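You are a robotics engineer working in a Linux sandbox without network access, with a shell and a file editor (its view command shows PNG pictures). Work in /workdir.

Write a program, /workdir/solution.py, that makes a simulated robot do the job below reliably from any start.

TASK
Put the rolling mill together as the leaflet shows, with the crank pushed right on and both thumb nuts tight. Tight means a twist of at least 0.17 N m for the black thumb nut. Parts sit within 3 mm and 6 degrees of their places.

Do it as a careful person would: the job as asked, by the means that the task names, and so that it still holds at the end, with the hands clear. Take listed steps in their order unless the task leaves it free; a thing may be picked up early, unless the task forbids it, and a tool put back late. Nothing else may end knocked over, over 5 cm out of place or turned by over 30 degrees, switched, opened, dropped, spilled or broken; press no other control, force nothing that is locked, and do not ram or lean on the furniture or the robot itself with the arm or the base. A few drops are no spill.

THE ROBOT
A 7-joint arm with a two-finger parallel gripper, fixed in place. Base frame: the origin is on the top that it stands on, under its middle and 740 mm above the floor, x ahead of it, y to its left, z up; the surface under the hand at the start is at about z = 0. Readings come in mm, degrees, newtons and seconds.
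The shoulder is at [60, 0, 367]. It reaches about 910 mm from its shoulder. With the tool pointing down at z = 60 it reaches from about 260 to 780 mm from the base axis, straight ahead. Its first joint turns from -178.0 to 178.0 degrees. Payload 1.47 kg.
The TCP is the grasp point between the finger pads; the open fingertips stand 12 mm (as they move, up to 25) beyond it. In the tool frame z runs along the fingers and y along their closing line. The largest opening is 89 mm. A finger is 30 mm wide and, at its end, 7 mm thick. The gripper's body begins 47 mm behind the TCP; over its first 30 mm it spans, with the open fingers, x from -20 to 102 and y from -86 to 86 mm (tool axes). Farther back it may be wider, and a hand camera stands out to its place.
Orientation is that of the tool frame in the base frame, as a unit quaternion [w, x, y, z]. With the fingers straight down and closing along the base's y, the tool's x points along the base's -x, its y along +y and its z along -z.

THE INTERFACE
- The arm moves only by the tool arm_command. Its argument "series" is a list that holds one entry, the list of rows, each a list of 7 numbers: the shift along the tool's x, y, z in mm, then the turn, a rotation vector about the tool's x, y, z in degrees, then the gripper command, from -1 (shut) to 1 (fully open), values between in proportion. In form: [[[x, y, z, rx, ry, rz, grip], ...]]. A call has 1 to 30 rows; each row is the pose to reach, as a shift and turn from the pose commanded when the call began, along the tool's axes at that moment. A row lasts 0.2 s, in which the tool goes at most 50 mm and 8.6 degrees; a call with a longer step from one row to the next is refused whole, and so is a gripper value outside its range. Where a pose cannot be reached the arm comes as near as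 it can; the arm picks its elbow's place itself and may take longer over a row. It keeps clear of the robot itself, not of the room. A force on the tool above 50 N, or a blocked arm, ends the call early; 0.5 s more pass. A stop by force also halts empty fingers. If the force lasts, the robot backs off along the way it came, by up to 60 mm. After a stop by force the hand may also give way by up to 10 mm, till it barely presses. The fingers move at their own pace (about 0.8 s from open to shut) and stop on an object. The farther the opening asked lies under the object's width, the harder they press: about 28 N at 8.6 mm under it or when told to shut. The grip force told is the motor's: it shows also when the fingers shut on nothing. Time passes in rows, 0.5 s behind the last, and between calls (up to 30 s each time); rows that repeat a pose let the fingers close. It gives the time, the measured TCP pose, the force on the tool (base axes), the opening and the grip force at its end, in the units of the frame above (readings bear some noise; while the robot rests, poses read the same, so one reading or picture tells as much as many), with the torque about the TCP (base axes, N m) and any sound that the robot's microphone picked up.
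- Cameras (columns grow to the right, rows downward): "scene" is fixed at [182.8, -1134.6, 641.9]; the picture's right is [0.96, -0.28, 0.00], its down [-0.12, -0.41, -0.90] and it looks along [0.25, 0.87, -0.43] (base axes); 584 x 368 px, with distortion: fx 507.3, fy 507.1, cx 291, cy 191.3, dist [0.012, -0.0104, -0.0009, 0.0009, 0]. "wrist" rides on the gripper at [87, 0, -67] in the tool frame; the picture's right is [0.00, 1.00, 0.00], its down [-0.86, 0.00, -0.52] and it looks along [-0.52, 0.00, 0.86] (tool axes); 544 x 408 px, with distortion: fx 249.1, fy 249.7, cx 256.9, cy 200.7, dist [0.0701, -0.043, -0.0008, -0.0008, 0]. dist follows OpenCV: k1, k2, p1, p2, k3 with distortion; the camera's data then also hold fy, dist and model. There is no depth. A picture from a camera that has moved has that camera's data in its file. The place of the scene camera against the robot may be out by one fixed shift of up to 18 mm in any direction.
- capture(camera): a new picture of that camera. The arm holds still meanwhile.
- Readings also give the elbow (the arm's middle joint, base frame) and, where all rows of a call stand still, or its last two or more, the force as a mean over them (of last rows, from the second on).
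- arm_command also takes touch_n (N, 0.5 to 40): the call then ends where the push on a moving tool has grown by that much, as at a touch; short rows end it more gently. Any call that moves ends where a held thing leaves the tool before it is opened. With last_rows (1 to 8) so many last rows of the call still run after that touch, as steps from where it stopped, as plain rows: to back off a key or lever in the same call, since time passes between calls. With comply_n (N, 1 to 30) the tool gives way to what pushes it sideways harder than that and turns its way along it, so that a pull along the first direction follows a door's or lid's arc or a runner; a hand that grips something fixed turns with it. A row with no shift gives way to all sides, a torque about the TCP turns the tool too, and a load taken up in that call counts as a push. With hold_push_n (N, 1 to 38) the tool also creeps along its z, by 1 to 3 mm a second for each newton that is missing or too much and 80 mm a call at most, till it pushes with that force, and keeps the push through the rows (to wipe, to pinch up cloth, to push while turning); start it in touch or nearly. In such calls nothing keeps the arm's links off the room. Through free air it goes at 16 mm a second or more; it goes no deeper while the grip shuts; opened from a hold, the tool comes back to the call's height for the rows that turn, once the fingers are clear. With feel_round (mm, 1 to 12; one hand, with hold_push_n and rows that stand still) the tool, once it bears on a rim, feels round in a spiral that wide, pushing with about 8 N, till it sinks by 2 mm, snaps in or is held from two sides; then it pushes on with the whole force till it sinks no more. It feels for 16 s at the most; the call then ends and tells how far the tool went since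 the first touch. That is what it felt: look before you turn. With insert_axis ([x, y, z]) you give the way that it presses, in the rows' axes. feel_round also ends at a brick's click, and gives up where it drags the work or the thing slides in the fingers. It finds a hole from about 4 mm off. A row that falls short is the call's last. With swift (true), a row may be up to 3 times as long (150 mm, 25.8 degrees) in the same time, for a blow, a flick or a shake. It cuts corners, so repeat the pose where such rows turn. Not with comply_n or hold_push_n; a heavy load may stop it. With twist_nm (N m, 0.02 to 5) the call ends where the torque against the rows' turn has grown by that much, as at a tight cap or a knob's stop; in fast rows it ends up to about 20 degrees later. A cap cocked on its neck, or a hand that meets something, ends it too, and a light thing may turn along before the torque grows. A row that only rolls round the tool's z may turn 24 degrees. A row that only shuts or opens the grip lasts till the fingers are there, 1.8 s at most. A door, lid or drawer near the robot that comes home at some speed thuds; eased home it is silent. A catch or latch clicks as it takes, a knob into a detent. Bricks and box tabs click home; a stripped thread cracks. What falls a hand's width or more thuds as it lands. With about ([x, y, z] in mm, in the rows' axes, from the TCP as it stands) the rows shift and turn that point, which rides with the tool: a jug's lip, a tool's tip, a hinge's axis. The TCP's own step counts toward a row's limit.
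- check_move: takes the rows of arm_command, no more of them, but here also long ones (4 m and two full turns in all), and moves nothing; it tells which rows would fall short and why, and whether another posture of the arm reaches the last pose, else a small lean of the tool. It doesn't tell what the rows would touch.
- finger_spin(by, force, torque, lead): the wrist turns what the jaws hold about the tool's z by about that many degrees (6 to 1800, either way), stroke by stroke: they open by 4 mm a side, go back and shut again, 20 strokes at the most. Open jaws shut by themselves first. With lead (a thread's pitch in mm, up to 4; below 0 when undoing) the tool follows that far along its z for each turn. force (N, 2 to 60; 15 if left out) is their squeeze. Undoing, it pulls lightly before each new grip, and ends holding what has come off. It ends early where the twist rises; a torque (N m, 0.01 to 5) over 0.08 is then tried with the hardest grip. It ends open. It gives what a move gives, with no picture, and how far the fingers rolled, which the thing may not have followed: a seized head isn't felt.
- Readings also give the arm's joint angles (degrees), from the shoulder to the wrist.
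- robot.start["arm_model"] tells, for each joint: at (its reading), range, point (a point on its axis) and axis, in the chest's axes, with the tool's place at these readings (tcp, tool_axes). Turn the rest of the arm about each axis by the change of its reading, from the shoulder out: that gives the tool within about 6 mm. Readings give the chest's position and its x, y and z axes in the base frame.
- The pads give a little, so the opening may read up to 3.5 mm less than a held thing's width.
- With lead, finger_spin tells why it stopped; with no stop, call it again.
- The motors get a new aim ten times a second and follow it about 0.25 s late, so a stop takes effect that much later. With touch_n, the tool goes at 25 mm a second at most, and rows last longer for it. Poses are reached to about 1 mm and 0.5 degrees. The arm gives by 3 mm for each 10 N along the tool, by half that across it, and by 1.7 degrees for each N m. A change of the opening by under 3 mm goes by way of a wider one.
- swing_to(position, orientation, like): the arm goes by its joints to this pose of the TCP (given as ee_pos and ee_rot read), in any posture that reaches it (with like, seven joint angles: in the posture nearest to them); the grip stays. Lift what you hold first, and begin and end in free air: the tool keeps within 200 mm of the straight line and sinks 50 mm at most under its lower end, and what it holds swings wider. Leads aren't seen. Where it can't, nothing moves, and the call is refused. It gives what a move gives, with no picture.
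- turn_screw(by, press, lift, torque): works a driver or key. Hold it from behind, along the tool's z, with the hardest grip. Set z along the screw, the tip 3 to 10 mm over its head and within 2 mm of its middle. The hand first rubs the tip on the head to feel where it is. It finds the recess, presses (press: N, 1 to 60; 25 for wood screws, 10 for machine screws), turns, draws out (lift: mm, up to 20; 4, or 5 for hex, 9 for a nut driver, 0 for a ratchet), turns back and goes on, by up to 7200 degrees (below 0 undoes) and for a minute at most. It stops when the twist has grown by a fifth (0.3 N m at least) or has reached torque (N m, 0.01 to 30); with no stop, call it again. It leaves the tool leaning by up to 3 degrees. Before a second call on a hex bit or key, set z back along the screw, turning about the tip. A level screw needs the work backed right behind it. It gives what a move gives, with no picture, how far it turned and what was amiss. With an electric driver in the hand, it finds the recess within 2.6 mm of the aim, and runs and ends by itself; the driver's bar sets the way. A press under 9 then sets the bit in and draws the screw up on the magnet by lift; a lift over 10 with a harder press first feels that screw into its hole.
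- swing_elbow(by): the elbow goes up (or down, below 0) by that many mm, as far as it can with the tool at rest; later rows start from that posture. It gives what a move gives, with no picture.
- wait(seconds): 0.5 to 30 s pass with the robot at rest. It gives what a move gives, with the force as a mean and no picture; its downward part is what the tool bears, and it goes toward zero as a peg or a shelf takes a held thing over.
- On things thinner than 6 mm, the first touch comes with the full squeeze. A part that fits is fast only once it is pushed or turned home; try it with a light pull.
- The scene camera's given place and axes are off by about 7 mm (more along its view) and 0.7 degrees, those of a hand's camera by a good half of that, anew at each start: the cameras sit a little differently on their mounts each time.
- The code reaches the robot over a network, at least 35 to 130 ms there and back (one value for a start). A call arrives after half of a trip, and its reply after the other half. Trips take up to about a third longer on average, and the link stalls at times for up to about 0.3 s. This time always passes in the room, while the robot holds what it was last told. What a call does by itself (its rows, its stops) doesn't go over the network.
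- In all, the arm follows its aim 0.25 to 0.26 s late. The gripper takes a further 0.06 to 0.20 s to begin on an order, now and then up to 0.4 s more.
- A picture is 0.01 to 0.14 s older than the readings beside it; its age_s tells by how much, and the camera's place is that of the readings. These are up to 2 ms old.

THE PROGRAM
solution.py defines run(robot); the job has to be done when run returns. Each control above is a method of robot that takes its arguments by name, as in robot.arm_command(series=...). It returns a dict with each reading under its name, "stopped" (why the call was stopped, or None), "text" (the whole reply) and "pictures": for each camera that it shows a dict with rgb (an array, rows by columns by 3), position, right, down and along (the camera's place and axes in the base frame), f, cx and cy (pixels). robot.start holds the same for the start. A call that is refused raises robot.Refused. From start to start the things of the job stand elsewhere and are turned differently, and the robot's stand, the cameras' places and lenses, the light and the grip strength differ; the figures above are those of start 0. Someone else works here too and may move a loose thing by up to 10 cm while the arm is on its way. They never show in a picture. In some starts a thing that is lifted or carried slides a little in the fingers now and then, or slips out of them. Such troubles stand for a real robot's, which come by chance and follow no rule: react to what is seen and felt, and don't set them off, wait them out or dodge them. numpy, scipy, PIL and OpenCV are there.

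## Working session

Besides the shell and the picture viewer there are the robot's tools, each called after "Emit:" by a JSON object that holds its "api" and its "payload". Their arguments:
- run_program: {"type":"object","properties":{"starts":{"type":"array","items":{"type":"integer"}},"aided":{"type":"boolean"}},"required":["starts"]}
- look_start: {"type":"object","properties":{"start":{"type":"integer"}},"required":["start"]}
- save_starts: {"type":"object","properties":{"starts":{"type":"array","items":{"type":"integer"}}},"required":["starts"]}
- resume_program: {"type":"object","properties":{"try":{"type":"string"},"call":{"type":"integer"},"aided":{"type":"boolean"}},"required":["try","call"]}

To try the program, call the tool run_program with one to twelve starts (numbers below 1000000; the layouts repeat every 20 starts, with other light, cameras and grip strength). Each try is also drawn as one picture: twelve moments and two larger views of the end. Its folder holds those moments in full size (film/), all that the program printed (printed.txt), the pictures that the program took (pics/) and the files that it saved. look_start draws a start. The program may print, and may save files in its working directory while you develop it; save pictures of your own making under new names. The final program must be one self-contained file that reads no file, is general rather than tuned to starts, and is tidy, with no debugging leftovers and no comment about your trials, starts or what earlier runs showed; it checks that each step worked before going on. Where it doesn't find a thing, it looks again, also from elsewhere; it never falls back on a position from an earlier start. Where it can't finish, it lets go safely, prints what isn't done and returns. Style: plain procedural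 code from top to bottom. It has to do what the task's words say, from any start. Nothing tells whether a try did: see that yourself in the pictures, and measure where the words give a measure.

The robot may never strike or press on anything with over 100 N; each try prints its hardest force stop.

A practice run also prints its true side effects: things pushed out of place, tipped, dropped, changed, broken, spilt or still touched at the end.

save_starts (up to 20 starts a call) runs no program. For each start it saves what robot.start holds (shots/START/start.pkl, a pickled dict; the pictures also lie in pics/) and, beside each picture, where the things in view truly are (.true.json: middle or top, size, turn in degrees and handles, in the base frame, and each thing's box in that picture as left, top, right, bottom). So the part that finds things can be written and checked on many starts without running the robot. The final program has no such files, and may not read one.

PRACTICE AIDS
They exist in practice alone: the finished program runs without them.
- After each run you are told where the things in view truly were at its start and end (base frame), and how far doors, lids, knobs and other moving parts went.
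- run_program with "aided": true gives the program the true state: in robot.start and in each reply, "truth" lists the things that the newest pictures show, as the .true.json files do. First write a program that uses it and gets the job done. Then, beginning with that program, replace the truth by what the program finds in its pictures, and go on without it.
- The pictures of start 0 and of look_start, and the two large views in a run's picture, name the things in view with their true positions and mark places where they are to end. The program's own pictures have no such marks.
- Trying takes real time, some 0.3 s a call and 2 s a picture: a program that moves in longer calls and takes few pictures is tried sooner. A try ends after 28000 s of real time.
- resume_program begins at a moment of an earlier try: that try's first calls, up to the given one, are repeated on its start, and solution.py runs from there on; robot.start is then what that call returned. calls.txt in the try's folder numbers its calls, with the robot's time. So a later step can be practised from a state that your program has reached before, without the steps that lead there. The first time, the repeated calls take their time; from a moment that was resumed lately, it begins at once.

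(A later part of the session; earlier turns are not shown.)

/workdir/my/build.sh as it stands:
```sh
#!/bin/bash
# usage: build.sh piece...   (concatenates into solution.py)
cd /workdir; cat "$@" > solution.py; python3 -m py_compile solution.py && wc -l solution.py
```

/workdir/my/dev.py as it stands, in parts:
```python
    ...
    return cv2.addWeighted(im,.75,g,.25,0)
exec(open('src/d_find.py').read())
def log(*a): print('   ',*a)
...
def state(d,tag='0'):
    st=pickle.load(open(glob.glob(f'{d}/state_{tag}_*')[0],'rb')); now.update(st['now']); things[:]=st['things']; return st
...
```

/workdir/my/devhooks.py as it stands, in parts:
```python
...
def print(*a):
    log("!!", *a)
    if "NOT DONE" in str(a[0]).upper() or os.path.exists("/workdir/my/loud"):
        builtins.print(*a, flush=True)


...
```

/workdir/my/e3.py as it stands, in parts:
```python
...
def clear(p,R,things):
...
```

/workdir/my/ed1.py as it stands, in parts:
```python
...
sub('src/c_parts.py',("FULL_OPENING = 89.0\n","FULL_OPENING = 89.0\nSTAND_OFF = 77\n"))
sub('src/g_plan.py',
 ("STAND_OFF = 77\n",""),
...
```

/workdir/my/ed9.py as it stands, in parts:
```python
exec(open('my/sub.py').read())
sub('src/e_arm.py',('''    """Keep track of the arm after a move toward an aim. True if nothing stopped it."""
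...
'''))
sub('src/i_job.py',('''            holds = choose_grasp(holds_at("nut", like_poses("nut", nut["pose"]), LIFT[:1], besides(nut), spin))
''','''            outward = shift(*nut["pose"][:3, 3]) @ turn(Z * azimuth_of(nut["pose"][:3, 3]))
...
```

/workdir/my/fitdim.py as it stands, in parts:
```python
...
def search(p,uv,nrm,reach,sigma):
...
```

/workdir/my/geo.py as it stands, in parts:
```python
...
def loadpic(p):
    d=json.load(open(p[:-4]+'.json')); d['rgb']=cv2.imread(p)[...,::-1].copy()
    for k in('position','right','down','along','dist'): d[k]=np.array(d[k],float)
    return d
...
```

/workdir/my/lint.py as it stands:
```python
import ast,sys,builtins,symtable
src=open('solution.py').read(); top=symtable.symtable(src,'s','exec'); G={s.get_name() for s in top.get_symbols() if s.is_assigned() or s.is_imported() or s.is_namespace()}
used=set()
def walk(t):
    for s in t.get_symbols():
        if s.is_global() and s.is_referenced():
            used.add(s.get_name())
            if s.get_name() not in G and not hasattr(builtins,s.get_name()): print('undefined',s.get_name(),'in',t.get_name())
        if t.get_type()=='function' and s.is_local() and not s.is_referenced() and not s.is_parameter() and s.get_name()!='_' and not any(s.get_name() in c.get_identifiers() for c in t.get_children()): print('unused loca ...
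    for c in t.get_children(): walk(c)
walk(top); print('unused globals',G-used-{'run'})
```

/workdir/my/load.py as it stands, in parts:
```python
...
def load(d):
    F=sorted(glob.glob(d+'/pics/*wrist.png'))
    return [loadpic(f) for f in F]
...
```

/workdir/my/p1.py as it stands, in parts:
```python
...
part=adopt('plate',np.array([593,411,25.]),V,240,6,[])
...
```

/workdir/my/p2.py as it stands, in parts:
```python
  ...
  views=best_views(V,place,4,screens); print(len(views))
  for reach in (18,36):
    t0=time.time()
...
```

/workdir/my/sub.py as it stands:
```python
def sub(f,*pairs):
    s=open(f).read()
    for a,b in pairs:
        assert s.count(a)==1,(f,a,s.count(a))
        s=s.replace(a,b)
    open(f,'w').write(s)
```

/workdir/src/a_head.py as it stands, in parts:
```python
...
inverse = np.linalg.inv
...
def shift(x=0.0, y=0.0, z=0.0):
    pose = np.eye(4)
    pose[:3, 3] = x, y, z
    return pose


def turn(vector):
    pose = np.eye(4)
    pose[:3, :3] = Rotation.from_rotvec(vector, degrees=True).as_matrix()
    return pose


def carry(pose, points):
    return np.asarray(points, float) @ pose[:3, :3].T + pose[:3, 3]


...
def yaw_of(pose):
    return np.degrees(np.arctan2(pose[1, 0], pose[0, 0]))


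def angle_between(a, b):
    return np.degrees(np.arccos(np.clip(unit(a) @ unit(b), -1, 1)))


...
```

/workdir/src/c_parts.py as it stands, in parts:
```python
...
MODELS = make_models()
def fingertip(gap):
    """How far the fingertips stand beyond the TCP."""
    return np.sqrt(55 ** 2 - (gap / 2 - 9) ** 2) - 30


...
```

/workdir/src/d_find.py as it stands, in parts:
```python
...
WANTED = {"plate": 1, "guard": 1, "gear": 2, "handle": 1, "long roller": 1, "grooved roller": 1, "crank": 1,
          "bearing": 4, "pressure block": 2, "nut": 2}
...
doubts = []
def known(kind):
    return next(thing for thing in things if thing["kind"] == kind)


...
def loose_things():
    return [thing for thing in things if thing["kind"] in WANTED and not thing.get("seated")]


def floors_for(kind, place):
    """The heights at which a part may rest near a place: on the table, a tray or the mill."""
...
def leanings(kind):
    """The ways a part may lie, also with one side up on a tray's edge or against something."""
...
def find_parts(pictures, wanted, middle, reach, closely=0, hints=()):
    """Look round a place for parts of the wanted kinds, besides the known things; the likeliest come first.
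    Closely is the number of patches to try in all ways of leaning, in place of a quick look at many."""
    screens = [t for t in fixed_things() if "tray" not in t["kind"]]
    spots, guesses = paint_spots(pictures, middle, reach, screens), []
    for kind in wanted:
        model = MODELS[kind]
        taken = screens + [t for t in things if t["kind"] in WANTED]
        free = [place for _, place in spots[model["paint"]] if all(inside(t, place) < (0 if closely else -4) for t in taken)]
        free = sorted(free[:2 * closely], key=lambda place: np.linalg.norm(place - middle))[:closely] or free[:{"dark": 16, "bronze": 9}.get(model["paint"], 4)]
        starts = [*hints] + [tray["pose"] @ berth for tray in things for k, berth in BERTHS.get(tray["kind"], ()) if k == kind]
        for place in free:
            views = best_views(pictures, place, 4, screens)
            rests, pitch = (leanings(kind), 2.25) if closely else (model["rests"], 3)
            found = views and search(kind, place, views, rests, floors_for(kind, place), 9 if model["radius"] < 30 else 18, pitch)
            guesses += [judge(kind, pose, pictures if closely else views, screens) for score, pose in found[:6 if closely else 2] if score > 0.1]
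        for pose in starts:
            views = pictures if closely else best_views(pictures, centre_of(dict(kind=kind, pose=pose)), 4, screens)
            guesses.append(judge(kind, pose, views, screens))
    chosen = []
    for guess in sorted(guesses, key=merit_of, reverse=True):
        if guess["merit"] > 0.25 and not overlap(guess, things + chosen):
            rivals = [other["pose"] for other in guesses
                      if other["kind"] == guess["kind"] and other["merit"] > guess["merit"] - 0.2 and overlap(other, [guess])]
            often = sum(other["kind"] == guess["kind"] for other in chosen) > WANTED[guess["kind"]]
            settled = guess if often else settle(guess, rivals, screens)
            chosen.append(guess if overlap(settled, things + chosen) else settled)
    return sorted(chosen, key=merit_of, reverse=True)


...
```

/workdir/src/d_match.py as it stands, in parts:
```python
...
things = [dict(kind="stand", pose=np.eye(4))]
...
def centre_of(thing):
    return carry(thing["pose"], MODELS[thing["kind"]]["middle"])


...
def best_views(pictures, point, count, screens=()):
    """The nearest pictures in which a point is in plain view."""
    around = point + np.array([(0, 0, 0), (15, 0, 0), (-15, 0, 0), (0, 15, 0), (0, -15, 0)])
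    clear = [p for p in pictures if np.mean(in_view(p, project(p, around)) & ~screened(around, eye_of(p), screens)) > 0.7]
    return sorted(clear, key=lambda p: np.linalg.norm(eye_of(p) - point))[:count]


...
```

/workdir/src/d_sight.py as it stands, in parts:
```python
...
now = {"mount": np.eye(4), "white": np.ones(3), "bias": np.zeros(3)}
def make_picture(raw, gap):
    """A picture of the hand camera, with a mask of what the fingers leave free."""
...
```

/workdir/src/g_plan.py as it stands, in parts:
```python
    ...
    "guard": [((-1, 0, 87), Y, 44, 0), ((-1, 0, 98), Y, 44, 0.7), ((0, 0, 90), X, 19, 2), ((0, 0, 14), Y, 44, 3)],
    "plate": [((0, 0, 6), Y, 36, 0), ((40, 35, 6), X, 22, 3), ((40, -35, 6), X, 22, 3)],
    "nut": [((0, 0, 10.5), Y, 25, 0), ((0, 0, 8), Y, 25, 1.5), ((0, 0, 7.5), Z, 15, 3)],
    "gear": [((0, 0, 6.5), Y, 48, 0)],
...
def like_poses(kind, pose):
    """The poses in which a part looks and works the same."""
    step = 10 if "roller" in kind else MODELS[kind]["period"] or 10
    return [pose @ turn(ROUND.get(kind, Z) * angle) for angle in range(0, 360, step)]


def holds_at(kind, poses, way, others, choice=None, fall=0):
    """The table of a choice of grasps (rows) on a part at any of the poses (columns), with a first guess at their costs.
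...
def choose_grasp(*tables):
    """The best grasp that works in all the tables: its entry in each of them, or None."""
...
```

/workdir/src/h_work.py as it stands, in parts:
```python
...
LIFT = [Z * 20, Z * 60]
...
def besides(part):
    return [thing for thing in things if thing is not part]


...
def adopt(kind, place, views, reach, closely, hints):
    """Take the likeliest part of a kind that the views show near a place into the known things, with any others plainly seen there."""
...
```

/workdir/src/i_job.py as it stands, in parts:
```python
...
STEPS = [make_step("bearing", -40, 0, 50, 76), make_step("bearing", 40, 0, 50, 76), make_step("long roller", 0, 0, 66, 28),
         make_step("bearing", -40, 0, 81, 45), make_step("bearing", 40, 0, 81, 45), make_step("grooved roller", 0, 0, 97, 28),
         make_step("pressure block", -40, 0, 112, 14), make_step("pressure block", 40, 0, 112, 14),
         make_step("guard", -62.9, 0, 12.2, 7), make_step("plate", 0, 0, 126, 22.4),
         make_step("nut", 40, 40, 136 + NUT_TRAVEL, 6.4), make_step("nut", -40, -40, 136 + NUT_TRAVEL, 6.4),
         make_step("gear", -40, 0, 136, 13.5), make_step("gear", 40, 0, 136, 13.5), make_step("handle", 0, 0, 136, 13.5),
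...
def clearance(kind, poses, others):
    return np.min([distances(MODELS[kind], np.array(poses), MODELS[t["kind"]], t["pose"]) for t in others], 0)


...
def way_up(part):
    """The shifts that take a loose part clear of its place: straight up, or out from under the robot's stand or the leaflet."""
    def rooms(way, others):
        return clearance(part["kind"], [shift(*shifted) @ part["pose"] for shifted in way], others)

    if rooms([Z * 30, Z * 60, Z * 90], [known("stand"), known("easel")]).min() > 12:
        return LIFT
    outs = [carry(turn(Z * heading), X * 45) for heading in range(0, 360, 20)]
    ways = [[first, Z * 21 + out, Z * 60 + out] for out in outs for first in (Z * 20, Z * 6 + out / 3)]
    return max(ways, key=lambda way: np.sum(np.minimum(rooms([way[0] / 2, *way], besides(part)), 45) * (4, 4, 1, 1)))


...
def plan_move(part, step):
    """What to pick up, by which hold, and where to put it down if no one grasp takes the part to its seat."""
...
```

```bash
cd /workdir && export OMP_NUM_THREADS=1 OPENBLAS_NUM_THREADS=1 && python3 - <<'E'
exec(open('my/sub.py').read())
sub('src/d_find.py',('''        for place in free:
            views = best_views(pictures, place, 4, screens)
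            rests, pitch = (leanings(kind), 2.25) if closely else (model["rests"], 3)
            found = views and search(kind, place, views, rests, floors_for(kind, place), 9 if model["radius"] < 30 else 18, pitch)
''','''        rests, span, pitch = (leanings(kind), model["radius"] / 2, 2.25) if closely else (model["rests"], 18, 3)
        span, pitch = (9, pitch) if model["radius"] < 30 else (span, max(pitch, span / 10))
        for place in free:
            views = best_views(pictures, place, 4, screens)
            found = views and search(kind, place, views, rests, floors_for(kind, place), span, pitch)
'''))
E
python3 - <<'E'
exec(open('my/dev.py').read())
print({k:(round(m['radius']),len(leanings(k))) for k,m in MODELS.items() if k in WANTED})
E
sed -i 's/for reach in (18,36)/for reach in ()/' my/p2.py; time python3 my/p2.py; time python3 my/p1.py | tail -7 | cut -c1-150
```

```text
{'plate': (73, 19), 'guard': (59, 34), 'gear': (25, 2), 'handle': (38, 9), 'long roller': (74, 7), 'grooved roller': (60, 7), 'crank': (38, 22), 'bearing': (26, 18), 'pressure block': (21, 14), 'nut': (14, 14)}
[(np.float64(0.3), array([592., 340.,  12.]), np.float64(-6.0))]
4
      look 6 plate [640. 440.  25.] [('', 0.7, [563.0, 353.0, 12.0], 3)]
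[array([11.49066665, -9.64181415,  6.        ]), array([ 34.47199994, -28.92544244,  21.        ]), array([ 34.47199994, -28.92544244,  60.        ])]
      look 6 plate [593. 411.  25.] [('', 0.68, [581.0, 379.0, 52.0], 70)]
5.437341690063477 (array([581.01605786, 378.85145937,  51.7168419 ]), np.float64(0.6777593636020549), array([[ 7.9000e-01,  2.1000e-01,  5.8000e-01,  
       [-6.1000e-01,  2.6000e-01,  7.5000e-01,  3.7010e+02],
       [ 0.0000e+00, -9.4000e-01,  3.3000e-01,  4.7790e+01],
       [ 0.0000e+00,  0.0000e+00,  0.0000e+00,  1.0000e+00]]))
[array([11.49066665,  9.64181415,  6.        ]), array([34.47199994, 28.92544244, 21.        ]), array([34.47199994, 28.92544244, 60.        ])]
3.635748863220215 9.591141694781248 False 22 40.0 False 10.4622280117934 [ 40.         -54.42298042  10.28565974] []Traceback (most recent call last):
  File "/workdir/my/p2.py", line 19, in <module>
    print(way_up(part)); p,h,a=plan_move(part,STEPS[9]); print(time.time()-t0,h['cost'],h['rough'],h['width'],h['opening'],bool(a),angle_between((h['pose']@inverse(h['grip']))[:3,2],-Z), inverse(h['grip'])[:3,3], a and a[0].round(1))
                               ~~~~~~~~~^^^^^^^^^^^^^^^
  File "<string>", line 209, in plan_move
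NameError: name 'save' is not defined. Did you mean: 'state'?

real	0m16.749s
user	0m16.531s
sys	0m0.171s

real	0m17.941s
user	0m17.781s
sys	0m0.115s
```

```bash
cd /workdir && export OMP_NUM_THREADS=1 OPENBLAS_NUM_THREADS=1 && python3 - <<'E'
exec(open('my/sub.py').read())
sub('src/i_job.py',('''    if rooms([Z * 30, Z * 60, Z * 90], [known("stand"), known("easel")]).min() > 12:
        return LIFT
    outs = [carry(turn(Z * heading), X * 45) for heading in range(0, 360, 20)]
    ways = [[first, Z * 21 + out, Z * 60 + out] for out in outs for first in (Z * 20, Z * 6 + out / 3)]
    return max(ways, key=lambda way: np.sum(np.minimum(rooms([way[0] / 2, *way], besides(part)), 45) * (4, 4, 1, 1)))
''','''    overhangs = [known("stand"), dict(known("easel"), kind="leaflet")]
    if rooms([Z * 30, Z * 60, Z * 90], overhangs).min() > 12:
        return LIFT
    others = overhangs + [thing for thing in besides(part) if thing["kind"] != "easel"]
    outs = [carry(turn(Z * heading), X * 45) for heading in range(0, 360, 20)]
    ways = [[first, Z * 21 + out, Z * 60 + out] for out in outs for first in (Z * 20, Z * 6 + out / 3)]
    return max(ways, key=lambda way: rooms([way[0] / 2, *way], others) @ (4, 4, 2, 1))
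'''))
E
cat > my/p3.py <<'E'
exec(open('my/dev.py').read())
def save(t): pass
d='runs/034_start73'; state(d,'end')
V=[make_picture(loadpic(f'{d}/pics/{i}_wrist.png'),88.8) for i in (327,330,334,339)]
doubts.clear()
if os.path.exists('my/p3.pkl'): part=dict(kind='plate',pose=pickle.load(open('my/p3.pkl','rb')),merit=.7,sure=True); things.append(part)
else: part=adopt('plate',np.array([640,440,25.]),V,240,6,[]); pickle.dump(part['pose'],open('my/p3.pkl','wb'))
now['joints']=np.array([36.8,50.4,1.7,66,-1.8,62.7,-20.9]); t0=time.time()
w=way_up(part); print(np.round(w))
print(clearance('plate',[shift(*s)@part['pose'] for s in [w[0]*0,w[0]/2,*w]],[dict(known('easel'),kind='leaflet')]))
lying=holds_at('plate',like_poses('plate',part['pose']),w,besides(part)); h=choose_grasp(lying); print(h and (h[0]['cost'],inverse(h[0]['grip'])[:3,3]), len(lying['tried']))
p,h,a=plan_move(part,STEPS[9]); print(time.time()-t0,h['cost'],h['rough'],h['width'],h['opening'],bool(a),angle_between((h['pose']@inverse(h['grip']))[:3,2],-Z), inverse(h['grip'])[:3,3], a and a[0].round(1))
E
sed -i '1a import os' my/p3.py; python3 my/p3.py;  python3 my/p1.py | tail -2 | cut -c1-150
```

```text
      look 6 plate [640. 440.  25.] [('', 0.7, [563.0, 353.0, 12.0], 3)]
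[[ 0.  0. 20.]
 [34. 29. 21.]
 [34. 29. 60.]]
[-1.23208402 -1.86430436 -2.78226456 16.52165233 -0.40256326]
None 0
 [   0.    -0.     1.    12.9]
 [   0.     0.     0.     1. ]]Traceback (most recent call last):
  File "/workdir/my/p3.py", line 13, in <module>
    p,h,a=plan_move(part,STEPS[9]); print(time.time()-t0,h['cost'],h['rough'],h['width'],h['opening'],bool(a),angle_between((h['pose']@inverse(h['grip']))[:3,2],-Z), inverse(h['grip'])[:3,3], a and a[0].round(1))
          ~~~~~~~~~^^^^^^^^^^^^^^^
  File "<string>", line 214, in plan_move
Trouble: no way to grasp it
```

```bash
cd /workdir && export OMP_NUM_THREADS=1 OPENBLAS_NUM_THREADS=1 && python3 - <<'E'
exec(open('my/dev.py').read())
st=pickle.load(open('runs/033_start73/state_end_366.pkl','rb'))
st['tag']=9; st['calls']=274; st['doubts']=[]; st['now'].update(held=dict(kind='plate',pose=shift(640,440,0),grip=np.eye(4),gap=22,width=22,tries=0,sure=False,merit=0.5,views=[]),retreat=[],opening=0.)
pickle.dump(st,open('my/res73.pkl','wb'))
E
my/build.sh $(cat my/pieces) my/devhooks.py
```

```text
2085 solution.py
```

Emit:
{"api": "resume_program", "payload": {"try": "runs/033_start73", "call": 274}}

```text
start 73: the program ran to its end; ended at 735 s after 175 calls; force stops 0; side effects: none; picture: runs/035_start73/film.png
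truly, at the start (base frame, mm): rolling mill frame middle [481.0, 45.0, 74.0], turned 21.0 degrees; bronze bearing block middle [417.0, -83.0, 24.0], turned -21.0 degrees; bronze bearing block middle [446.0, -201.0, 24.0], turned 111.0 degrees; bronze bearing block middle [273.0, -326.0, 12.0], turned -118.0 degrees; bronze bearing block middle [400.0, -156.0, 24.0], turned 42.0 degrees; long shaft roller middle [280.0, -96.0, 28.0], turned 46.0 degrees; steel pressure block middle [499.0, -272.0, 6.0], turned 117.0 degrees; grooved roller middle [317.0, -152.0, 28.0], turned 46.0 degrees; steel pressure block middle [667.0, -33.0, 6.0], turned -117.0 degrees; yellow gear guard middle [565.0, -72.0, 54.0], turned -68.0 degrees; mill top plate middle [662.0, 354.0, 19.0], turned 148.0 degrees; brass adjusting gear middle [697.0, 110.0, 21.0], turned 45.0 degrees; brass adjusting gear middle [757.0, 170.0, 21.0], turned 45.0 degrees; red adjusting handle middle [626.0, 149.0, 42.0], turned -21.0 degrees; rolling mill crank middle [773.0, 242.0, 37.0], turned 138.0 degrees; black thumb nut middle [694.0, -92.0, 8.0], turned 111.0 degrees
truly, at the end (base frame, mm): rolling mill frame middle [481.0, 45.0, 74.0], turned 21.0 degrees; bronze bearing block middle [532.0, 63.0, 66.0], turned 21.0 degrees; bronze bearing block middle [532.0, 64.0, 97.0], turned -159.0 degrees; long shaft roller middle [502.0, 52.0, 66.0], turned 20.0 degrees; steel pressure block middle [459.0, 36.0, 118.0], turned 21.0 degrees; grooved roller middle [489.0, 49.0, 97.0], turned 21.0 degrees; steel pressure block middle [533.0, 64.0, 118.0], turned -159.0 degrees; yellow gear guard middle [437.0, 29.0, 66.0], turned 21.0 degrees; mill top plate middle [496.0, 49.0, 138.0], turned -159.0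 degrees; brass adjusting gear middle [459.0, 35.0, 141.0], turned 6.0 degrees; brass adjusting gear middle [534.0, 63.0, 141.0], turned -9.0 degrees; red adjusting handle middle [497.0, 50.0, 162.0], turned 21.0 degrees; rolling mill crank middle [567.0, 77.0, 47.0], turned 20.0 degrees; black thumb nut middle [519.0, 101.0, 149.0], turned 103.0 degrees; black thumb nut middle [472.0, -2.0, 149.0], turned -147.0 degrees; rolling mill leaflet middle [364.0, 252.0, 133.0], turned 46.0 degrees
```

```bash
cd /workdir && rm my/resume.txt my/nospin; cut -c1-200 runs/035_start73/log.txt | uniq | head -24
```

```text
  look 6 plate [593. 411.  25.] [('', 0.68, [581.0, 379.0, 52.0], 71)]
  look 3 plate [581. 379.  52.] [('', 0.72, [581.0, 379.0, 52.0], 70)]
 plate aside=True cost 12.4 lean 10 call 288 t=481
  confirm flat=False merit 0.73 moved 0.4 [0.2 0.2] tilt 71
  grasp off [0.1 0.2 0.2] gap 22.1 of 22 force [-0.04  0.27 -0.07]
  closed 0.71 [-0.6  0.3  0. ] 0.1
  grip 0.07 drop 0  
  TURNED 0.55 54
!! plate: it has turned in the fingers
  grip 0.47 drop 2 [0.39 0.44 0.47 0.45 0.38 0.32 0.25 0.22 0.18 0.17 0.16 0.15 0.14 0.13
 0.13 0.13 0.15 0.18 0.17 0.11 0.17 0.11 0.12 0.13 0.13] SLID
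  put down short 0.6 True force [ 0.1  0.  -3.5] tilt 54
  look 3 plate [ 372. -281.   57.] [('', 0.82, [344.0, -282.0, 19.0], 0)]
  look 3 plate [ 344. -282.   19.] [('', 0.84, [344.0, -282.0, 20.0], 0)]
 plate aside=False cost 3.1 lean 0 call 316 t=528
  confirm flat=True merit 0.84 moved 0.3 [0.3 0.4] tilt 0
  grasp off [ 0.5  0.5 -0.3] gap 35.9 of 36 force [0.04 0.05 0.35]
  closed 0.68 [-0.2  0.1  0. ] 0.1
  SWUNG [-41.   0.  -5. 142.  -0.  38.  42.] [  7.   1.   0. 129.   0.  50. -14.] [-13.   1.  20. 129.  -1.  50. -13.] None
  DRIFT [  7.   8.   0. 133.   0.  40. -14.] [-12.   8.  19. 132.  -4.  40. -11.]
  grip 0.71 drop 0  
  frame merit 0.68 moved [0.  0.4] -0.3
   firm [-0.   0.1] -0.0
  insert off [ 0.2 -0.9 -0.2] True force [0.8 0.2 3.5] gap 35.9
```

```bash
cd /workdir && for f in runs/0{23,24,25,26,27,28,29,30,33}_start*/log.txt; do awk -v f=$f '/^ plate /{p=$0; n=0; s=""} p!=""{n++; if($0~/grasp off/ && $0~/of 22/) bar=1; if(n>1&&n<9) s=s" | "substr($0,1,45)} n==9{ if(bar) print f": "p s; p=""; bar=0}' $f; done 2>/dev/null | cut -c1-420; echo; grep -h "slipped\|turned in the" runs/0{23,24,25,26,27,28,29,30,33}_start*/log.txt | sort | uniq -c; ls -d runs/0{23,24,25,26,27,28,29,30,33}_start* 2>/dev/null | wc -l
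```

```text
runs/028_start49/log.txt:  plate aside=False cost 5.7 lean 60 call 322 t=519 |   confirm flat=False merit 0.69 moved 0.6 [1. |   grasp off [-0.6  0.7 -0.6] gap 35.7 of 36 f |   closed 0.57 [-0.8 -0.   0. ] 0.1 |   grip 0.59 drop 0   |   frame merit 0.67 moved [-0.2  0.2] 0.0 |    firm [-0.1  0.1] 0.0 |   insert off [ 0.7  0.6 -0.3] True force [2.1
runs/028_start52/log.txt:  plate aside=False cost 6.5 lean 5 call 215 t=352 |   confirm flat=False merit 0.85 moved 0.2 [0. |   grasp off [ 0.  -0.3  0.5] gap 22.2 of 22 f |   closed 0.58 [-0.1  0.2 -0. ] 0.2 |   grip 0.64 drop 0   |   frame merit 0.68 moved [ 0.3 -0.3] 0.3 |    firm [ 0.2 -0.1] 0.0 |   insert off [ 0.4 -0.4 -0.1] True force [-0.
runs/028_start55/log.txt:  plate aside=False cost 4.5 lean 5 call 283 t=461 |   confirm flat=False merit 0.73 moved 1.0 [0. |   grasp off [ 0.1 -0.2 -0.8] gap 21.9 of 22 f |   closed 0.44 [-0.3  0.3 -0. ] 0.1 |   grip 0.56 drop 3 [0.35 0.4  0.5  0.56 0.49  |   frame merit 0.77 moved [0.6 0.5] -0.2 |    firm [0.1 0.3] -0.0 |   insert off [-0.1  0.1 18.6] True force [-0.
runs/029_start69/log.txt:  plate aside=True cost 9.8 lean 10 call 277 t=470 |   confirm flat=True merit 0.76 moved 0.5 [0.5 |   grasp off [ 0.1  0.4 -0.1] gap 22.0 of 22 f |   closed 0.58 [-0.2  0.3  0. ] 0.0 |   SWUNG [ 36.  33.  -3.  84.   2.  63. -46.]  |   grip 0.10 drop 0   |   TURNED 0.25 57 | !! plate: it has turned in the fingers
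runs/033_start73/log.txt:  plate aside=True cost 8.1 lean 0 call 265 t=438 |   confirm flat=True merit 0.78 moved 0.8 [0.8 |   grasp off [ 0.1  0.1 -1.2] gap 22.0 of 22 f |   closed 0.73 [0.1 0.3 0. ] 0.1 | !! plate: it slipped in the fingers or out of |   look 6 plate [593. 411.  25.] [] |   leads plate [] |   leads plate []
runs/033_start75/log.txt:  plate aside=False cost 4.5 lean 5 call 223 t=364 |   confirm flat=False merit 0.77 moved 0.4 [0. |   grasp off [ 0.3  0.6 -0.4] gap 22.1 of 22 f |   closed 0.44 [-0.2  0.1  0. ] 0.0 |   grip 0.60 drop 2 [0.4  0.52 0.6  0.43 0.29  |   frame merit 0.56 moved [0.6 0.2] 0.2 |    firm [0.1 0.1] 0.0 |   insert off [-0.3  0.5 -1.5] True force [0.1

     12 !! bearing: it slipped in the fingers or out of them
      5 !! crank: it has turned in the fingers
      3 !! crank: it slipped in the fingers or out of them
      2 !! grooved roller: it slipped in the fingers or out of them
      2 !! guard: it has turned in the fingers
      9 !! guard: it slipped in the fingers or out of them
      4 !! handle: it slipped in the fingers or out of them
      2 !! long roller: it has turned in the fingers
      3 !! long roller: it slipped in the fingers or out of them
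      2 !! plate: it has turned in the fingers
      6 !! plate: it slipped in the fingers or out of them
      3 !! pressure block: it has turned in the fingers
      8 !! pressure block: it slipped in the fingers or out of them
50grep: runs/027_start*/log.txt: No such file or directory
```

```bash
cd /workdir && export OMP_NUM_THREADS=1 OPENBLAS_NUM_THREADS=1 && python3 - <<'E'
exec(open('my/sub.py').read())
sub('src/g_plan.py',('''    "plate": [((0, 0, 6), Y, 36, 0), ((40, 35, 6), X, 22, 3), ((40, -35, 6), X, 22, 3)],
''','''    "plate": [((0, 0, 6), Y, 36, 0), ((40, 35, 6), X, 22, 6), ((40, -35, 6), X, 22, 6)]
    + [((0, 0, 17), carry(turn(Z * a), X), 8, 2) for a in range(0, 180, 30)],
'''))
E
cat > my/p4.py <<'E'
exec(open('my/dev.py').read())
def save(t): pass
for d in sys.argv[1:]:
    state(d,'9'); 
    ps=[t for t in loose_things() if t['kind']=='plate']
    if not ps: continue
    part=ps[0]
    if '033_start73' in d: part['pose']=shift(677,451,0)@turn(Z*yaw_of(pickle.load(open(glob.glob(d+'/note_0268*')[0],'rb'))['things'][-1]['pose']))
    t0=time.time()
    try: p,h,a=plan_move(part,STEPS[9])
    except Trouble: print(d,'STUCK'); continue
    print(d[5:],centre_of(part).round(),f"tilt {angle_between(part['pose'][:3,2],Z):.0f} cost {h['cost']:.1f} w {h['width']} open {h['opening']} aside {bool(a)} lean {angle_between((h['pose']@inverse(h['grip']))[:3,2],-Z):.0f}", carry(inverse(h['grip']),Z*fingertip(h['width'])).round(1),f'{time.time()-t0:.1f}s')
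E
python3 my/p4.py runs/028_start{49,52,55} runs/029_start69 runs/033_start* runs/030_start*
```

```text
028_start52 [415. 478.  16.] tilt 5 cost 4.8 w 8 open 26.0 aside False lean 5 [-6.1  3.5 14. ] 13.3s
028_start55 [650. 310.  26.] tilt 5 cost 6.2 w 8 open 26.0 aside False lean 5 [ 0.  7. 14.] 2.2s
033_start100 [525. 234.  25.] tilt 11 cost 3.0 w 36 open 54.0 aside False lean 21 [-7.4  0.   4.3] 1.5s
033_start114 [248. 587.  27.] tilt 0 cost 3.4 w 36 open 54.0 aside False lean 0 [7. 0. 3.] 1.4s
033_start65 [406. 112.  11.] tilt 0 cost 3.2 w 36 open 54.0 aside False lean 0 [7. 0. 3.] 0.7s
033_start67 [668. 142.  28.] tilt 0 cost 2.9 w 36 open 54.0 aside False lean 0 [-7.  0.  3.] 0.3s
033_start73 [677. 451.  12.] tilt 0 cost 8.9 w 8 open 26.0 aside True lean 20 [ -6.2 -10.7  18.3] 4.7s
033_start75 [651. 309.  26.] tilt 5 cost 6.1 w 8 open 26.0 aside False lean 5 [ 0.  7. 14.] 1.7s
033_start76 [561. 154.  28.] tilt 0 cost 2.9 w 36 open 54.0 aside False lean 0 [7. 0. 3.] 0.3s
033_start83 [822. 271.  20.] tilt 0 cost 10.5 w 36 open 54.0 aside True lean 30 [-11.9   0.    9.4] 1.2s
030_start56 [563. 154.  28.] tilt 0 cost 3.0 w 36 open 54.0 aside False lean 0 [-7.  0.  3.] 0.3s
030_start59 [573. 251.  28.] tilt 0 cost 0.4 w 36 open 54.0 aside False lean 0 [ 0.  0. -1.] 0.4s
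030_start61 [583. 290.  28.] tilt 0 cost 1.8 w 36 open 54.0 aside False lean 10 [0.7 0.  2.1] 1.1s
030_start64 [600. 239.  28.] tilt 0 cost 2.9 w 36 open 54.0 aside False lean 0 [-7.  0.  3.] 0.5s
030_start68 [524. -32.  13.] tilt 0 cost 2.2 w 36 open 54.0 aside False lean 0 [0. 0. 2.] 0.4s
030_start80 [525. 233.  25.] tilt 11 cost 2.9 w 36 open 54.0 aside False lean 21 [-7.4  0.   4.3] 1.4s
030_start94 [247. 587.  28.] tilt 0 cost 2.9 w 36 open 54.0 aside False lean 0 [7. 0. 3.] 0.5s
```

```bash
cd /workdir && my/build.sh $(cat my/pieces) my/devhooks.py && python3 my/lint.py | grep -v "unused local"; ls my/resume.txt my/nospin 2>&1; rm -rf runs/029_*/pics runs/030_*/pics runs/031_*/pics runs/032_*/pics
```

```text
2086 solution.py
unused globals {'time'}
ls: cannot access 'my/resume.txt': No such file or directory
ls: cannot access 'my/nospin': No such file or directory
```

Emit:
{"api": "run_program", "payload": {"starts": [95,93,92,89,62,66,70,78]}}

```text
start 95: the program ran to its end; ended at 1417 s after 664 calls; force stops 0; side effects: none; picture: runs/036_start95/film.png
truly, at the start (base frame, mm): rolling mill frame middle [475.0, 105.0, 74.0], turned -67.0 degrees; bronze bearing block middle [459.0, -51.0, 16.0], turned 14.0 degrees; bronze bearing block middle [235.0, -276.0, 21.0], turned -67.0 degrees; bronze bearing block middle [197.0, -202.0, 24.0], turned 111.0 degrees; bronze bearing block middle [607.0, 49.0, 16.0], turned -63.0 degrees; long shaft roller middle [239.0, -70.0, 28.0], turned 45.0 degrees; steel pressure block middle [307.0, -338.0, 13.0], turned 139.0 degrees; grooved roller middle [275.0, -126.0, 28.0], turned 45.0 degrees; steel pressure block middle [349.0, 54.0, 6.0], turned 105.0 degrees; yellow gear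 guard middle [557.0, -128.0, 54.0], turned -41.0 degrees; mill top plate middle [651.0, 309.0, 27.0], turned -69.0 degrees; brass adjusting gear middle [689.0, 153.0, 21.0], turned 51.0 degrees; brass adjusting gear middle [743.0, 219.0, 21.0], turned 51.0 degrees; red adjusting handle middle [752.0, 26.0, 26.0], turned -74.0 degrees; rolling mill crank middle [792.0, 292.0, 37.0], turned 24.0 degrees; black thumb nut middle [782.0, 88.0, 10.0], turned -120.0 degrees
truly, at the end (base frame, mm): rolling mill frame middle [475.0, 105.0, 74.0], turned -67.0 degrees; bronze bearing block middle [496.0, 55.0, 66.0], turned 113.0 degrees; bronze bearing block middle [465.0, 127.0, 97.0], turned -67.0 degrees; bronze bearing block middle [496.0, 54.0, 97.0], turned -67.0 degrees; bronze bearing block middle [465.0, 128.0, 66.0], turned -67.0 degrees; long shaft roller middle [484.0, 83.0, 66.0], turned -68.0 degrees; grooved roller middle [478.0, 96.0, 97.0], turned -67.0 degrees; yellow gear guard middle [457.0, 149.0, 66.0], turned -67.0 degrees; mill top plate middle [481.0, 91.0, 138.0], turned -68.0 degrees; brass adjusting gear middle [466.0, 128.0, 141.0], turned 83.0 degrees; brass adjusting gear middle [496.0, 54.0, 141.0], turned 8.0 degrees; red adjusting handle middle [481.0, 91.0, 162.0], turned -67.0 degrees; rolling mill crank middle [510.0, 21.0, 47.0], turned -67.0 degrees; black thumb nut middle [428.0, 112.0, 143.0], turned -19.0 degrees; black thumb nut middle [533.0, 70.0, 143.0], turned -34.0 degrees; rolling mill leaflet middle [299.0, 235.0, 133.0], turned 41.0 degrees

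start 93: the program ran to its end; ended at 886 s after 381 calls; force stops 0; side effects: none; picture: runs/036_start93/film.png
truly, at the start (base frame, mm): rolling mill frame middle [481.0, 45.0, 74.0], turned 21.0 degrees; bronze bearing block middle [417.0, -83.0, 24.0], turned -21.0 degrees; bronze bearing block middle [446.0, -201.0, 24.0], turned 111.0 degrees; bronze bearing block middle [273.0, -326.0, 12.0], turned -118.0 degrees; bronze bearing block middle [400.0, -156.0, 24.0], turned 42.0 degrees; long shaft roller middle [280.0, -96.0, 28.0], turned 46.0 degrees; steel pressure block middle [499.0, -272.0, 6.0], turned 117.0 degrees; grooved roller middle [317.0, -152.0, 28.0], turned 46.0 degrees; steel pressure block middle [667.0, -33.0, 6.0], turned -117.0 degrees; yellow gear guard middle [565.0, -72.0, 54.0], turned -68.0 degrees; mill top plate middle [662.0, 354.0, 19.0], turned 148.0 degrees; brass adjusting gear middle [697.0, 110.0, 21.0], turned 45.0 degrees; brass adjusting gear middle [757.0, 170.0, 21.0], turned 45.0 degrees; red adjusting handle middle [626.0, 149.0, 42.0], turned -21.0 degrees; rolling mill crank middle [773.0, 242.0, 37.0], turned 138.0 degrees; black thumb nut middle [694.0, -92.0, 8.0], turned 111.0 degrees
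truly, at the end (base frame, mm): rolling mill frame middle [481.0, 44.0, 74.0], turned 21.0 degrees; bronze bearing block middle [532.0, 63.0, 66.0], turned 21.0 degrees; bronze bearing block middle [533.0, 64.0, 97.0], turned -159.0 degrees; bronze bearing block middle [458.0, 35.0, 66.0], turned 21.0 degrees; long shaft roller middle [503.0, 53.0, 66.0], turned 21.0 degrees; steel pressure block middle [533.0, 63.0, 118.0], turned 21.0 degrees; grooved roller middle [489.0, 49.0, 97.0], turned 21.0 degrees; steel pressure block middle [458.0, 35.0, 118.0], turned -159.0 degrees; yellow gear guard middle [437.0, 27.0, 66.0], turned 21.0 degrees; mill top plate middle [496.0, 50.0, 138.0], turned 21.0 degrees; brass adjusting gear middle [458.0, 35.0, 141.0], turned 6.0 degrees; brass adjusting gear middle [534.0, 63.0, 141.0], turned -9.0 degrees; red adjusting handle middle [496.0, 49.0, 162.0], turned 21.0 degrees; rolling mill crank middle [566.0, 77.0, 47.0], turned 20.0 degrees; black thumb nut middle [519.0, 101.0, 143.0], turned 78.0 degrees; black thumb nut middle [472.0, -2.0, 143.0], turned -112.0 degrees

start 92: the program ran to its end; ended at 1264 s after 587 calls; force stops 0; side effects: none; picture: runs/036_start92/film.png
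truly, at the start (base frame, mm): rolling mill frame middle [256.0, 412.0, 74.0], turned 84.0 degrees; bronze bearing block middle [440.0, 142.0, 24.0], turned -5.0 degrees; bronze bearing block middle [489.0, 213.0, 20.0], turned 103.0 degrees; bronze bearing block middle [434.0, 323.0, 16.0], turned 11.0 degrees; bronze bearing block middle [201.0, 296.0, 16.0], turned -52.0 degrees; long shaft roller middle [226.0, 133.0, 28.0], turned 90.0 degrees; steel pressure block middle [376.0, 108.0, 14.0], turned 159.0 degrees; grooved roller middle [291.0, 119.0, 28.0], turned 90.0 degrees; steel pressure block middle [507.0, 24.0, 6.0], turned -11.0 degrees; yellow gear guard middle [368.0, -78.0, 54.0], turned 171.0 degrees; mill top plate middle [416.0, 478.0, 16.0], turned 86.0 degrees; brass adjusting gear middle [360.0, 575.0, 21.0], turned 88.0 degrees; brass adjusting gear middle [363.0, 660.0, 21.0], turned 88.0 degrees; red adjusting handle middle [483.0, 629.0, 26.0], turned -28.0 degrees; rolling mill crank middle [272.0, 788.0, 37.0], turned 84.0 degrees; black thumb nut middle [300.0, 541.0, 16.0], turned 72.0 degrees
truly, at the end (base frame, mm): rolling mill frame middle [256.0, 412.0, 74.0], turned 84.0 degrees; bronze bearing block middle [262.0, 466.0, 66.0], turned -96.0 degrees; bronze bearing block middle [262.0, 466.0, 97.0], turned 84.0 degrees; long shaft roller middle [258.0, 435.0, 66.0], turned 84.0 degrees; steel pressure block middle [254.0, 387.0, 118.0], turned 84.0 degrees; grooved roller middle [256.0, 421.0, 97.0], turned 84.0 degrees; steel pressure block middle [262.0, 466.0, 118.0], turned -96.0 degrees; yellow gear guard middle [250.0, 364.0, 66.0], turned 84.0 degrees; mill top plate middle [257.0, 427.0, 138.0], turned 84.0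 degrees; brass adjusting gear middle [253.0, 388.0, 141.0], turned 69.0 degrees; brass adjusting gear middle [262.0, 467.0, 141.0], turned 54.0 degrees; red adjusting handle middle [257.0, 428.0, 162.0], turned -96.0 degrees; rolling mill crank middle [265.0, 502.0, 47.0], turned 83.0 degrees; black thumb nut middle [293.0, 382.0, 143.0], turned 105.0 degrees; black thumb nut middle [222.0, 471.0, 143.0], turned -3.0 degrees; rolling mill leaflet middle [14.0, 448.0, 133.0], turned 96.0 degrees

start 89: the program ran to its end; ended at 1188 s after 551 calls; force stops 0; side effects: none; picture: runs/036_start89/film.png
truly, at the start (base frame, mm): rolling mill frame middle [467.0, 97.0, 74.0], turned -94.0 degrees; bronze bearing block middle [428.0, -273.0, 16.0], turned 62.0 degrees; bronze bearing block middle [219.0, -249.0, 20.0], turned -67.0 degrees; bronze bearing block middle [564.0, -72.0, 16.0], turned -125.0 degrees; bronze bearing block middle [304.0, -322.0, 22.0], turned -102.0 degrees; long shaft roller middle [254.0, -66.0, 28.0], turned 45.0 degrees; steel pressure block middle [386.0, -148.0, 14.0], turned 45.0 degrees; grooved roller middle [290.0, -122.0, 28.0], turned 45.0 degrees; steel pressure block middle [366.0, -25.0, 14.0], turned 16.0 degrees; yellow gear guard middle [473.0, -132.0, 62.0], turned 118.0 degrees; mill top plate middle [684.0, 361.0, 20.0], turned 169.0 degrees; brass adjusting gear middle [661.0, 145.0, 21.0], turned 45.0 degrees; brass adjusting gear middle [721.0, 205.0, 21.0], turned 45.0 degrees; red adjusting handle middle [583.0, 5.0, 26.0], turned -161.0 degrees; rolling mill crank middle [758.0, 272.0, 37.0], turned -153.0 degrees; black thumb nut middle [837.0, 121.0, 8.0], turned -105.0 degrees
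truly, at the end (base frame, mm): rolling mill frame middle [467.0, 97.0, 74.0], turned -94.0 degrees; bronze bearing block middle [468.0, 123.0, 66.0], turned 86.0 degrees; bronze bearing block middle [468.0, 122.0, 97.0], turned -94.0 degrees; bronze bearing block middle [462.0, 43.0, 66.0], turned -94.0 degrees; bronze bearing block middle [463.0, 43.0, 97.0], turned -94.0 degrees; long shaft roller middle [465.0, 74.0, 66.0], turned -94.0 degrees; grooved roller middle [467.0, 89.0, 97.0], turned -94.0 degrees; steel pressure block middle [463.0, 43.0, 118.0], turned 86.0 degrees; yellow gear guard middle [470.0, 146.0, 66.0], turned -94.0 degrees; mill top plate middle [466.0, 82.0, 138.0], turned -94.0 degrees; brass adjusting gear middle [469.0, 123.0, 141.0], turned 72.0 degrees; brass adjusting gear middle [463.0, 43.0, 141.0], turned 11.0 degrees; red adjusting handle middle [466.0, 83.0, 162.0], turned -94.0 degrees; rolling mill crank middle [459.0, 7.0, 47.0], turned -94.0 degrees; black thumb nut middle [429.0, 125.0, 143.0], turned -62.0 degrees; black thumb nut middle [503.0, 40.0, 143.0], turned 21.0 degrees

start 62: the program ran to its end; ended at 926 s after 399 calls; force stops 0; side effects: none; picture: runs/036_start62/film.png
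truly, at the start (base frame, mm): rolling mill frame middle [525.0, 56.0, 74.0], turned 48.0 degrees; bronze bearing block middle [586.0, -72.0, 16.0], turned -81.0 degrees; bronze bearing block middle [312.0, -230.0, 24.0], turned -97.0 degrees; bronze bearing block middle [398.0, -286.0, 24.0], turned -84.0 degrees; bronze bearing block middle [680.0, 73.0, 16.0], turned 156.0 degrees; long shaft roller middle [325.0, -66.0, 28.0], turned 45.0 degrees; steel pressure block middle [675.0, -7.0, 6.0], turned -172.0 degrees; grooved roller middle [361.0, -122.0, 28.0], turned 45.0 degrees; steel pressure block middle [220.0, -275.0, 6.0], turned 14.0 degrees; yellow gear guard middle [447.0, 125.0, 54.0], turned 129.0 degrees; mill top plate middle [639.0, 204.0, 28.0], turned -45.0 degrees; brass adjusting gear middle [729.0, 153.0, 21.0], turned 45.0 degrees; brass adjusting gear middle [790.0, 212.0, 21.0], turned 45.0 degrees; red adjusting handle middle [658.0, 365.0, 26.0], turned 129.0 degrees; rolling mill crank middle [844.0, 239.0, 37.0], turned 118.0 degrees; black thumb nut middle [764.0, 71.0, 16.0], turned -162.0 degrees
truly, at the end (base frame, mm): rolling mill frame middle [525.0, 55.0, 74.0], turned 48.0 degrees; bronze bearing block middle [561.0, 96.0, 66.0], turned -132.0 degrees; bronze bearing block middle [562.0, 96.0, 97.0], turned -132.0 degrees; long shaft roller middle [539.0, 72.0, 66.0], turned 49.0 degrees; grooved roller middle [533.0, 62.0, 97.0], turned 48.0 degrees; steel pressure block middle [561.0, 96.0, 118.0], turned 48.0 degrees; yellow gear guard middle [494.0, 20.0, 66.0], turned 48.0 degrees; mill top plate middle [535.0, 67.0, 138.0], turned 48.0 degrees; brass adjusting gear middle [508.0, 37.0, 141.0], turned 19.0 degrees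; brass adjusting gear middle [562.0, 97.0, 141.0], turned -57.0 degrees; red adjusting handle middle [535.0, 67.0, 162.0], turned -132.0 degrees; rolling mill crank middle [585.0, 125.0, 47.0], turned 49.0 degrees; black thumb nut middle [532.0, 123.0, 143.0], turned 141.0 degrees; black thumb nut middle [538.0, 10.0, 143.0], turned 141.0 degrees; rolling mill leaflet middle [356.0, 247.0, 133.0], turned 44.0 degrees; roller board middle [389.0, -141.0, 15.0], turned 45.0 degrees

start 66: the program ran to its end; ended at 932 s after 399 calls; force stops 0; side effects: none; picture: runs/036_start66/film.png
truly, at the start (base frame, mm): rolling mill frame middle [449.0, 122.0, 74.0], turned 50.0 degrees; bronze bearing block middle [484.0, -151.0, 16.0], turned -80.0 degrees; bronze bearing block middle [517.0, -36.0, 16.0], turned 116.0 degrees; bronze bearing block middle [612.0, 24.0, 16.0], turned -41.0 degrees; bronze bearing block middle [424.0, -206.0, 16.0], turned 22.0 degrees; long shaft roller middle [254.0, 5.0, 28.0], turned 45.0 degrees; steel pressure block middle [339.0, 69.0, 14.0], turned -59.0 degrees; grooved roller middle [290.0, -51.0, 28.0], turned 45.0 degrees; steel pressure block middle [488.0, 6.0, 6.0], turned 112.0 degrees; yellow gear guard middle [376.0, -262.0, 54.0], turned 150.0 degrees; mill top plate middle [630.0, 320.0, 28.0], turned 40.0 degrees; brass adjusting gear middle [683.0, 220.0, 21.0], turned 40.0 degrees; brass adjusting gear middle [748.0, 275.0, 21.0], turned 40.0 degrees; red adjusting handle middle [771.0, 126.0, 26.0], turned 151.0 degrees; rolling mill crank middle [721.0, 416.0, 37.0], turned -43.0 degrees; black thumb nut middle [574.0, 153.0, 8.0], turned 104.0 degrees
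truly, at the end (base frame, mm): rolling mill frame middle [449.0, 122.0, 74.0], turned 50.0 degrees; bronze bearing block middle [433.0, 102.0, 66.0], turned -130.0 degrees; bronze bearing block middle [484.0, 163.0, 66.0], turned 50.0 degrees; bronze bearing block middle [485.0, 164.0, 97.0], turned -131.0 degrees; bronze bearing block middle [433.0, 103.0, 97.0], turned 49.0 degrees; long shaft roller middle [464.0, 139.0, 66.0], turned 50.0 degrees; steel pressure block middle [485.0, 164.0, 118.0], turned 50.0 degrees; grooved roller middle [455.0, 130.0, 97.0], turned 49.0 degrees; steel pressure block middle [433.0, 102.0, 118.0], turned -130.0 degrees; mill top plate middle [459.0, 133.0, 138.0], turned 50.0 degrees; brass adjusting gear middle [434.0, 103.0, 141.0], turned 20.0 degrees; brass adjusting gear middle [486.0, 164.0, 141.0], turned 5.0 degrees; red adjusting handle middle [460.0, 133.0, 162.0], turned -130.0 degrees; rolling mill crank middle [509.0, 191.0, 47.0], turned 50.0 degrees; black thumb nut middle [454.0, 190.0, 143.0], turned 129.0 degrees; black thumb nut middle [463.0, 77.0, 143.0], turned 166.0 degrees

start 70: the program ran to its end; ended at 911 s after 408 calls; force stops 0; side effects: none; picture: runs/036_start70/film.png
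truly, at the start (base frame, mm): rolling mill frame middle [442.0, 138.0, 74.0], turned -142.0 degrees; bronze bearing block middle [445.0, -178.0, 19.0], turned 175.0 degrees; bronze bearing block middle [268.0, 80.0, 24.0], turned -22.0 degrees; bronze bearing block middle [610.0, 70.0, 16.0], turned -131.0 degrees; bronze bearing block middle [508.0, 54.0, 16.0], turned 151.0 degrees; long shaft roller middle [219.0, -30.0, 28.0], turned 45.0 degrees; steel pressure block middle [325.0, 4.0, 14.0], turned -3.0 degrees; grooved roller middle [255.0, -86.0, 28.0], turned 45.0 degrees; steel pressure block middle [444.0, -15.0, 6.0], turned -179.0 degrees; yellow gear guard middle [254.0, -254.0, 62.0], turned -56.0 degrees; mill top plate middle [562.0, 287.0, 28.0], turned 43.0 degrees; brass adjusting gear middle [620.0, 191.0, 21.0], turned 43.0 degrees; brass adjusting gear middle [682.0, 249.0, 21.0], turned 43.0 degrees; red adjusting handle middle [763.0, 320.0, 34.0], turned 75.0 degrees; rolling mill crank middle [665.0, 363.0, 37.0], turned 171.0 degrees; black thumb nut middle [674.0, 67.0, 12.0], turned -142.0 degrees
truly, at the end (base frame, mm): rolling mill frame middle [442.0, 138.0, 74.0], turned -142.0 degrees; bronze bearing block middle [399.0, 104.0, 97.0], turned -142.0 degrees; bronze bearing block middle [462.0, 153.0, 97.0], turned -142.0 degrees; bronze bearing block middle [463.0, 153.0, 66.0], turned -142.0 degrees; bronze bearing block middle [400.0, 104.0, 66.0], turned 38.0 degrees; long shaft roller middle [425.0, 124.0, 66.0], turned -142.0 degrees; steel pressure block middle [400.0, 104.0, 118.0], turned -142.0 degrees; grooved roller middle [435.0, 132.0, 97.0], turned -142.0 degrees; steel pressure block middle [461.0, 153.0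, 118.0], turned -142.0 degrees; yellow gear guard middle [480.0, 167.0, 66.0], turned -142.0 degrees; mill top plate middle [431.0, 129.0, 138.0], turned 38.0 degrees; brass adjusting gear middle [463.0, 154.0, 141.0], turned 24.0 degrees; brass adjusting gear middle [400.0, 104.0, 141.0], turned -6.0 degrees; red adjusting handle middle [431.0, 129.0, 162.0], turned -142.0 degrees; rolling mill crank middle [371.0, 81.0, 47.0], turned -142.0 degrees; black thumb nut middle [437.0, 185.0, 143.0], turned -53.0 degrees

start 78: the simulator could not run this start; take another
```

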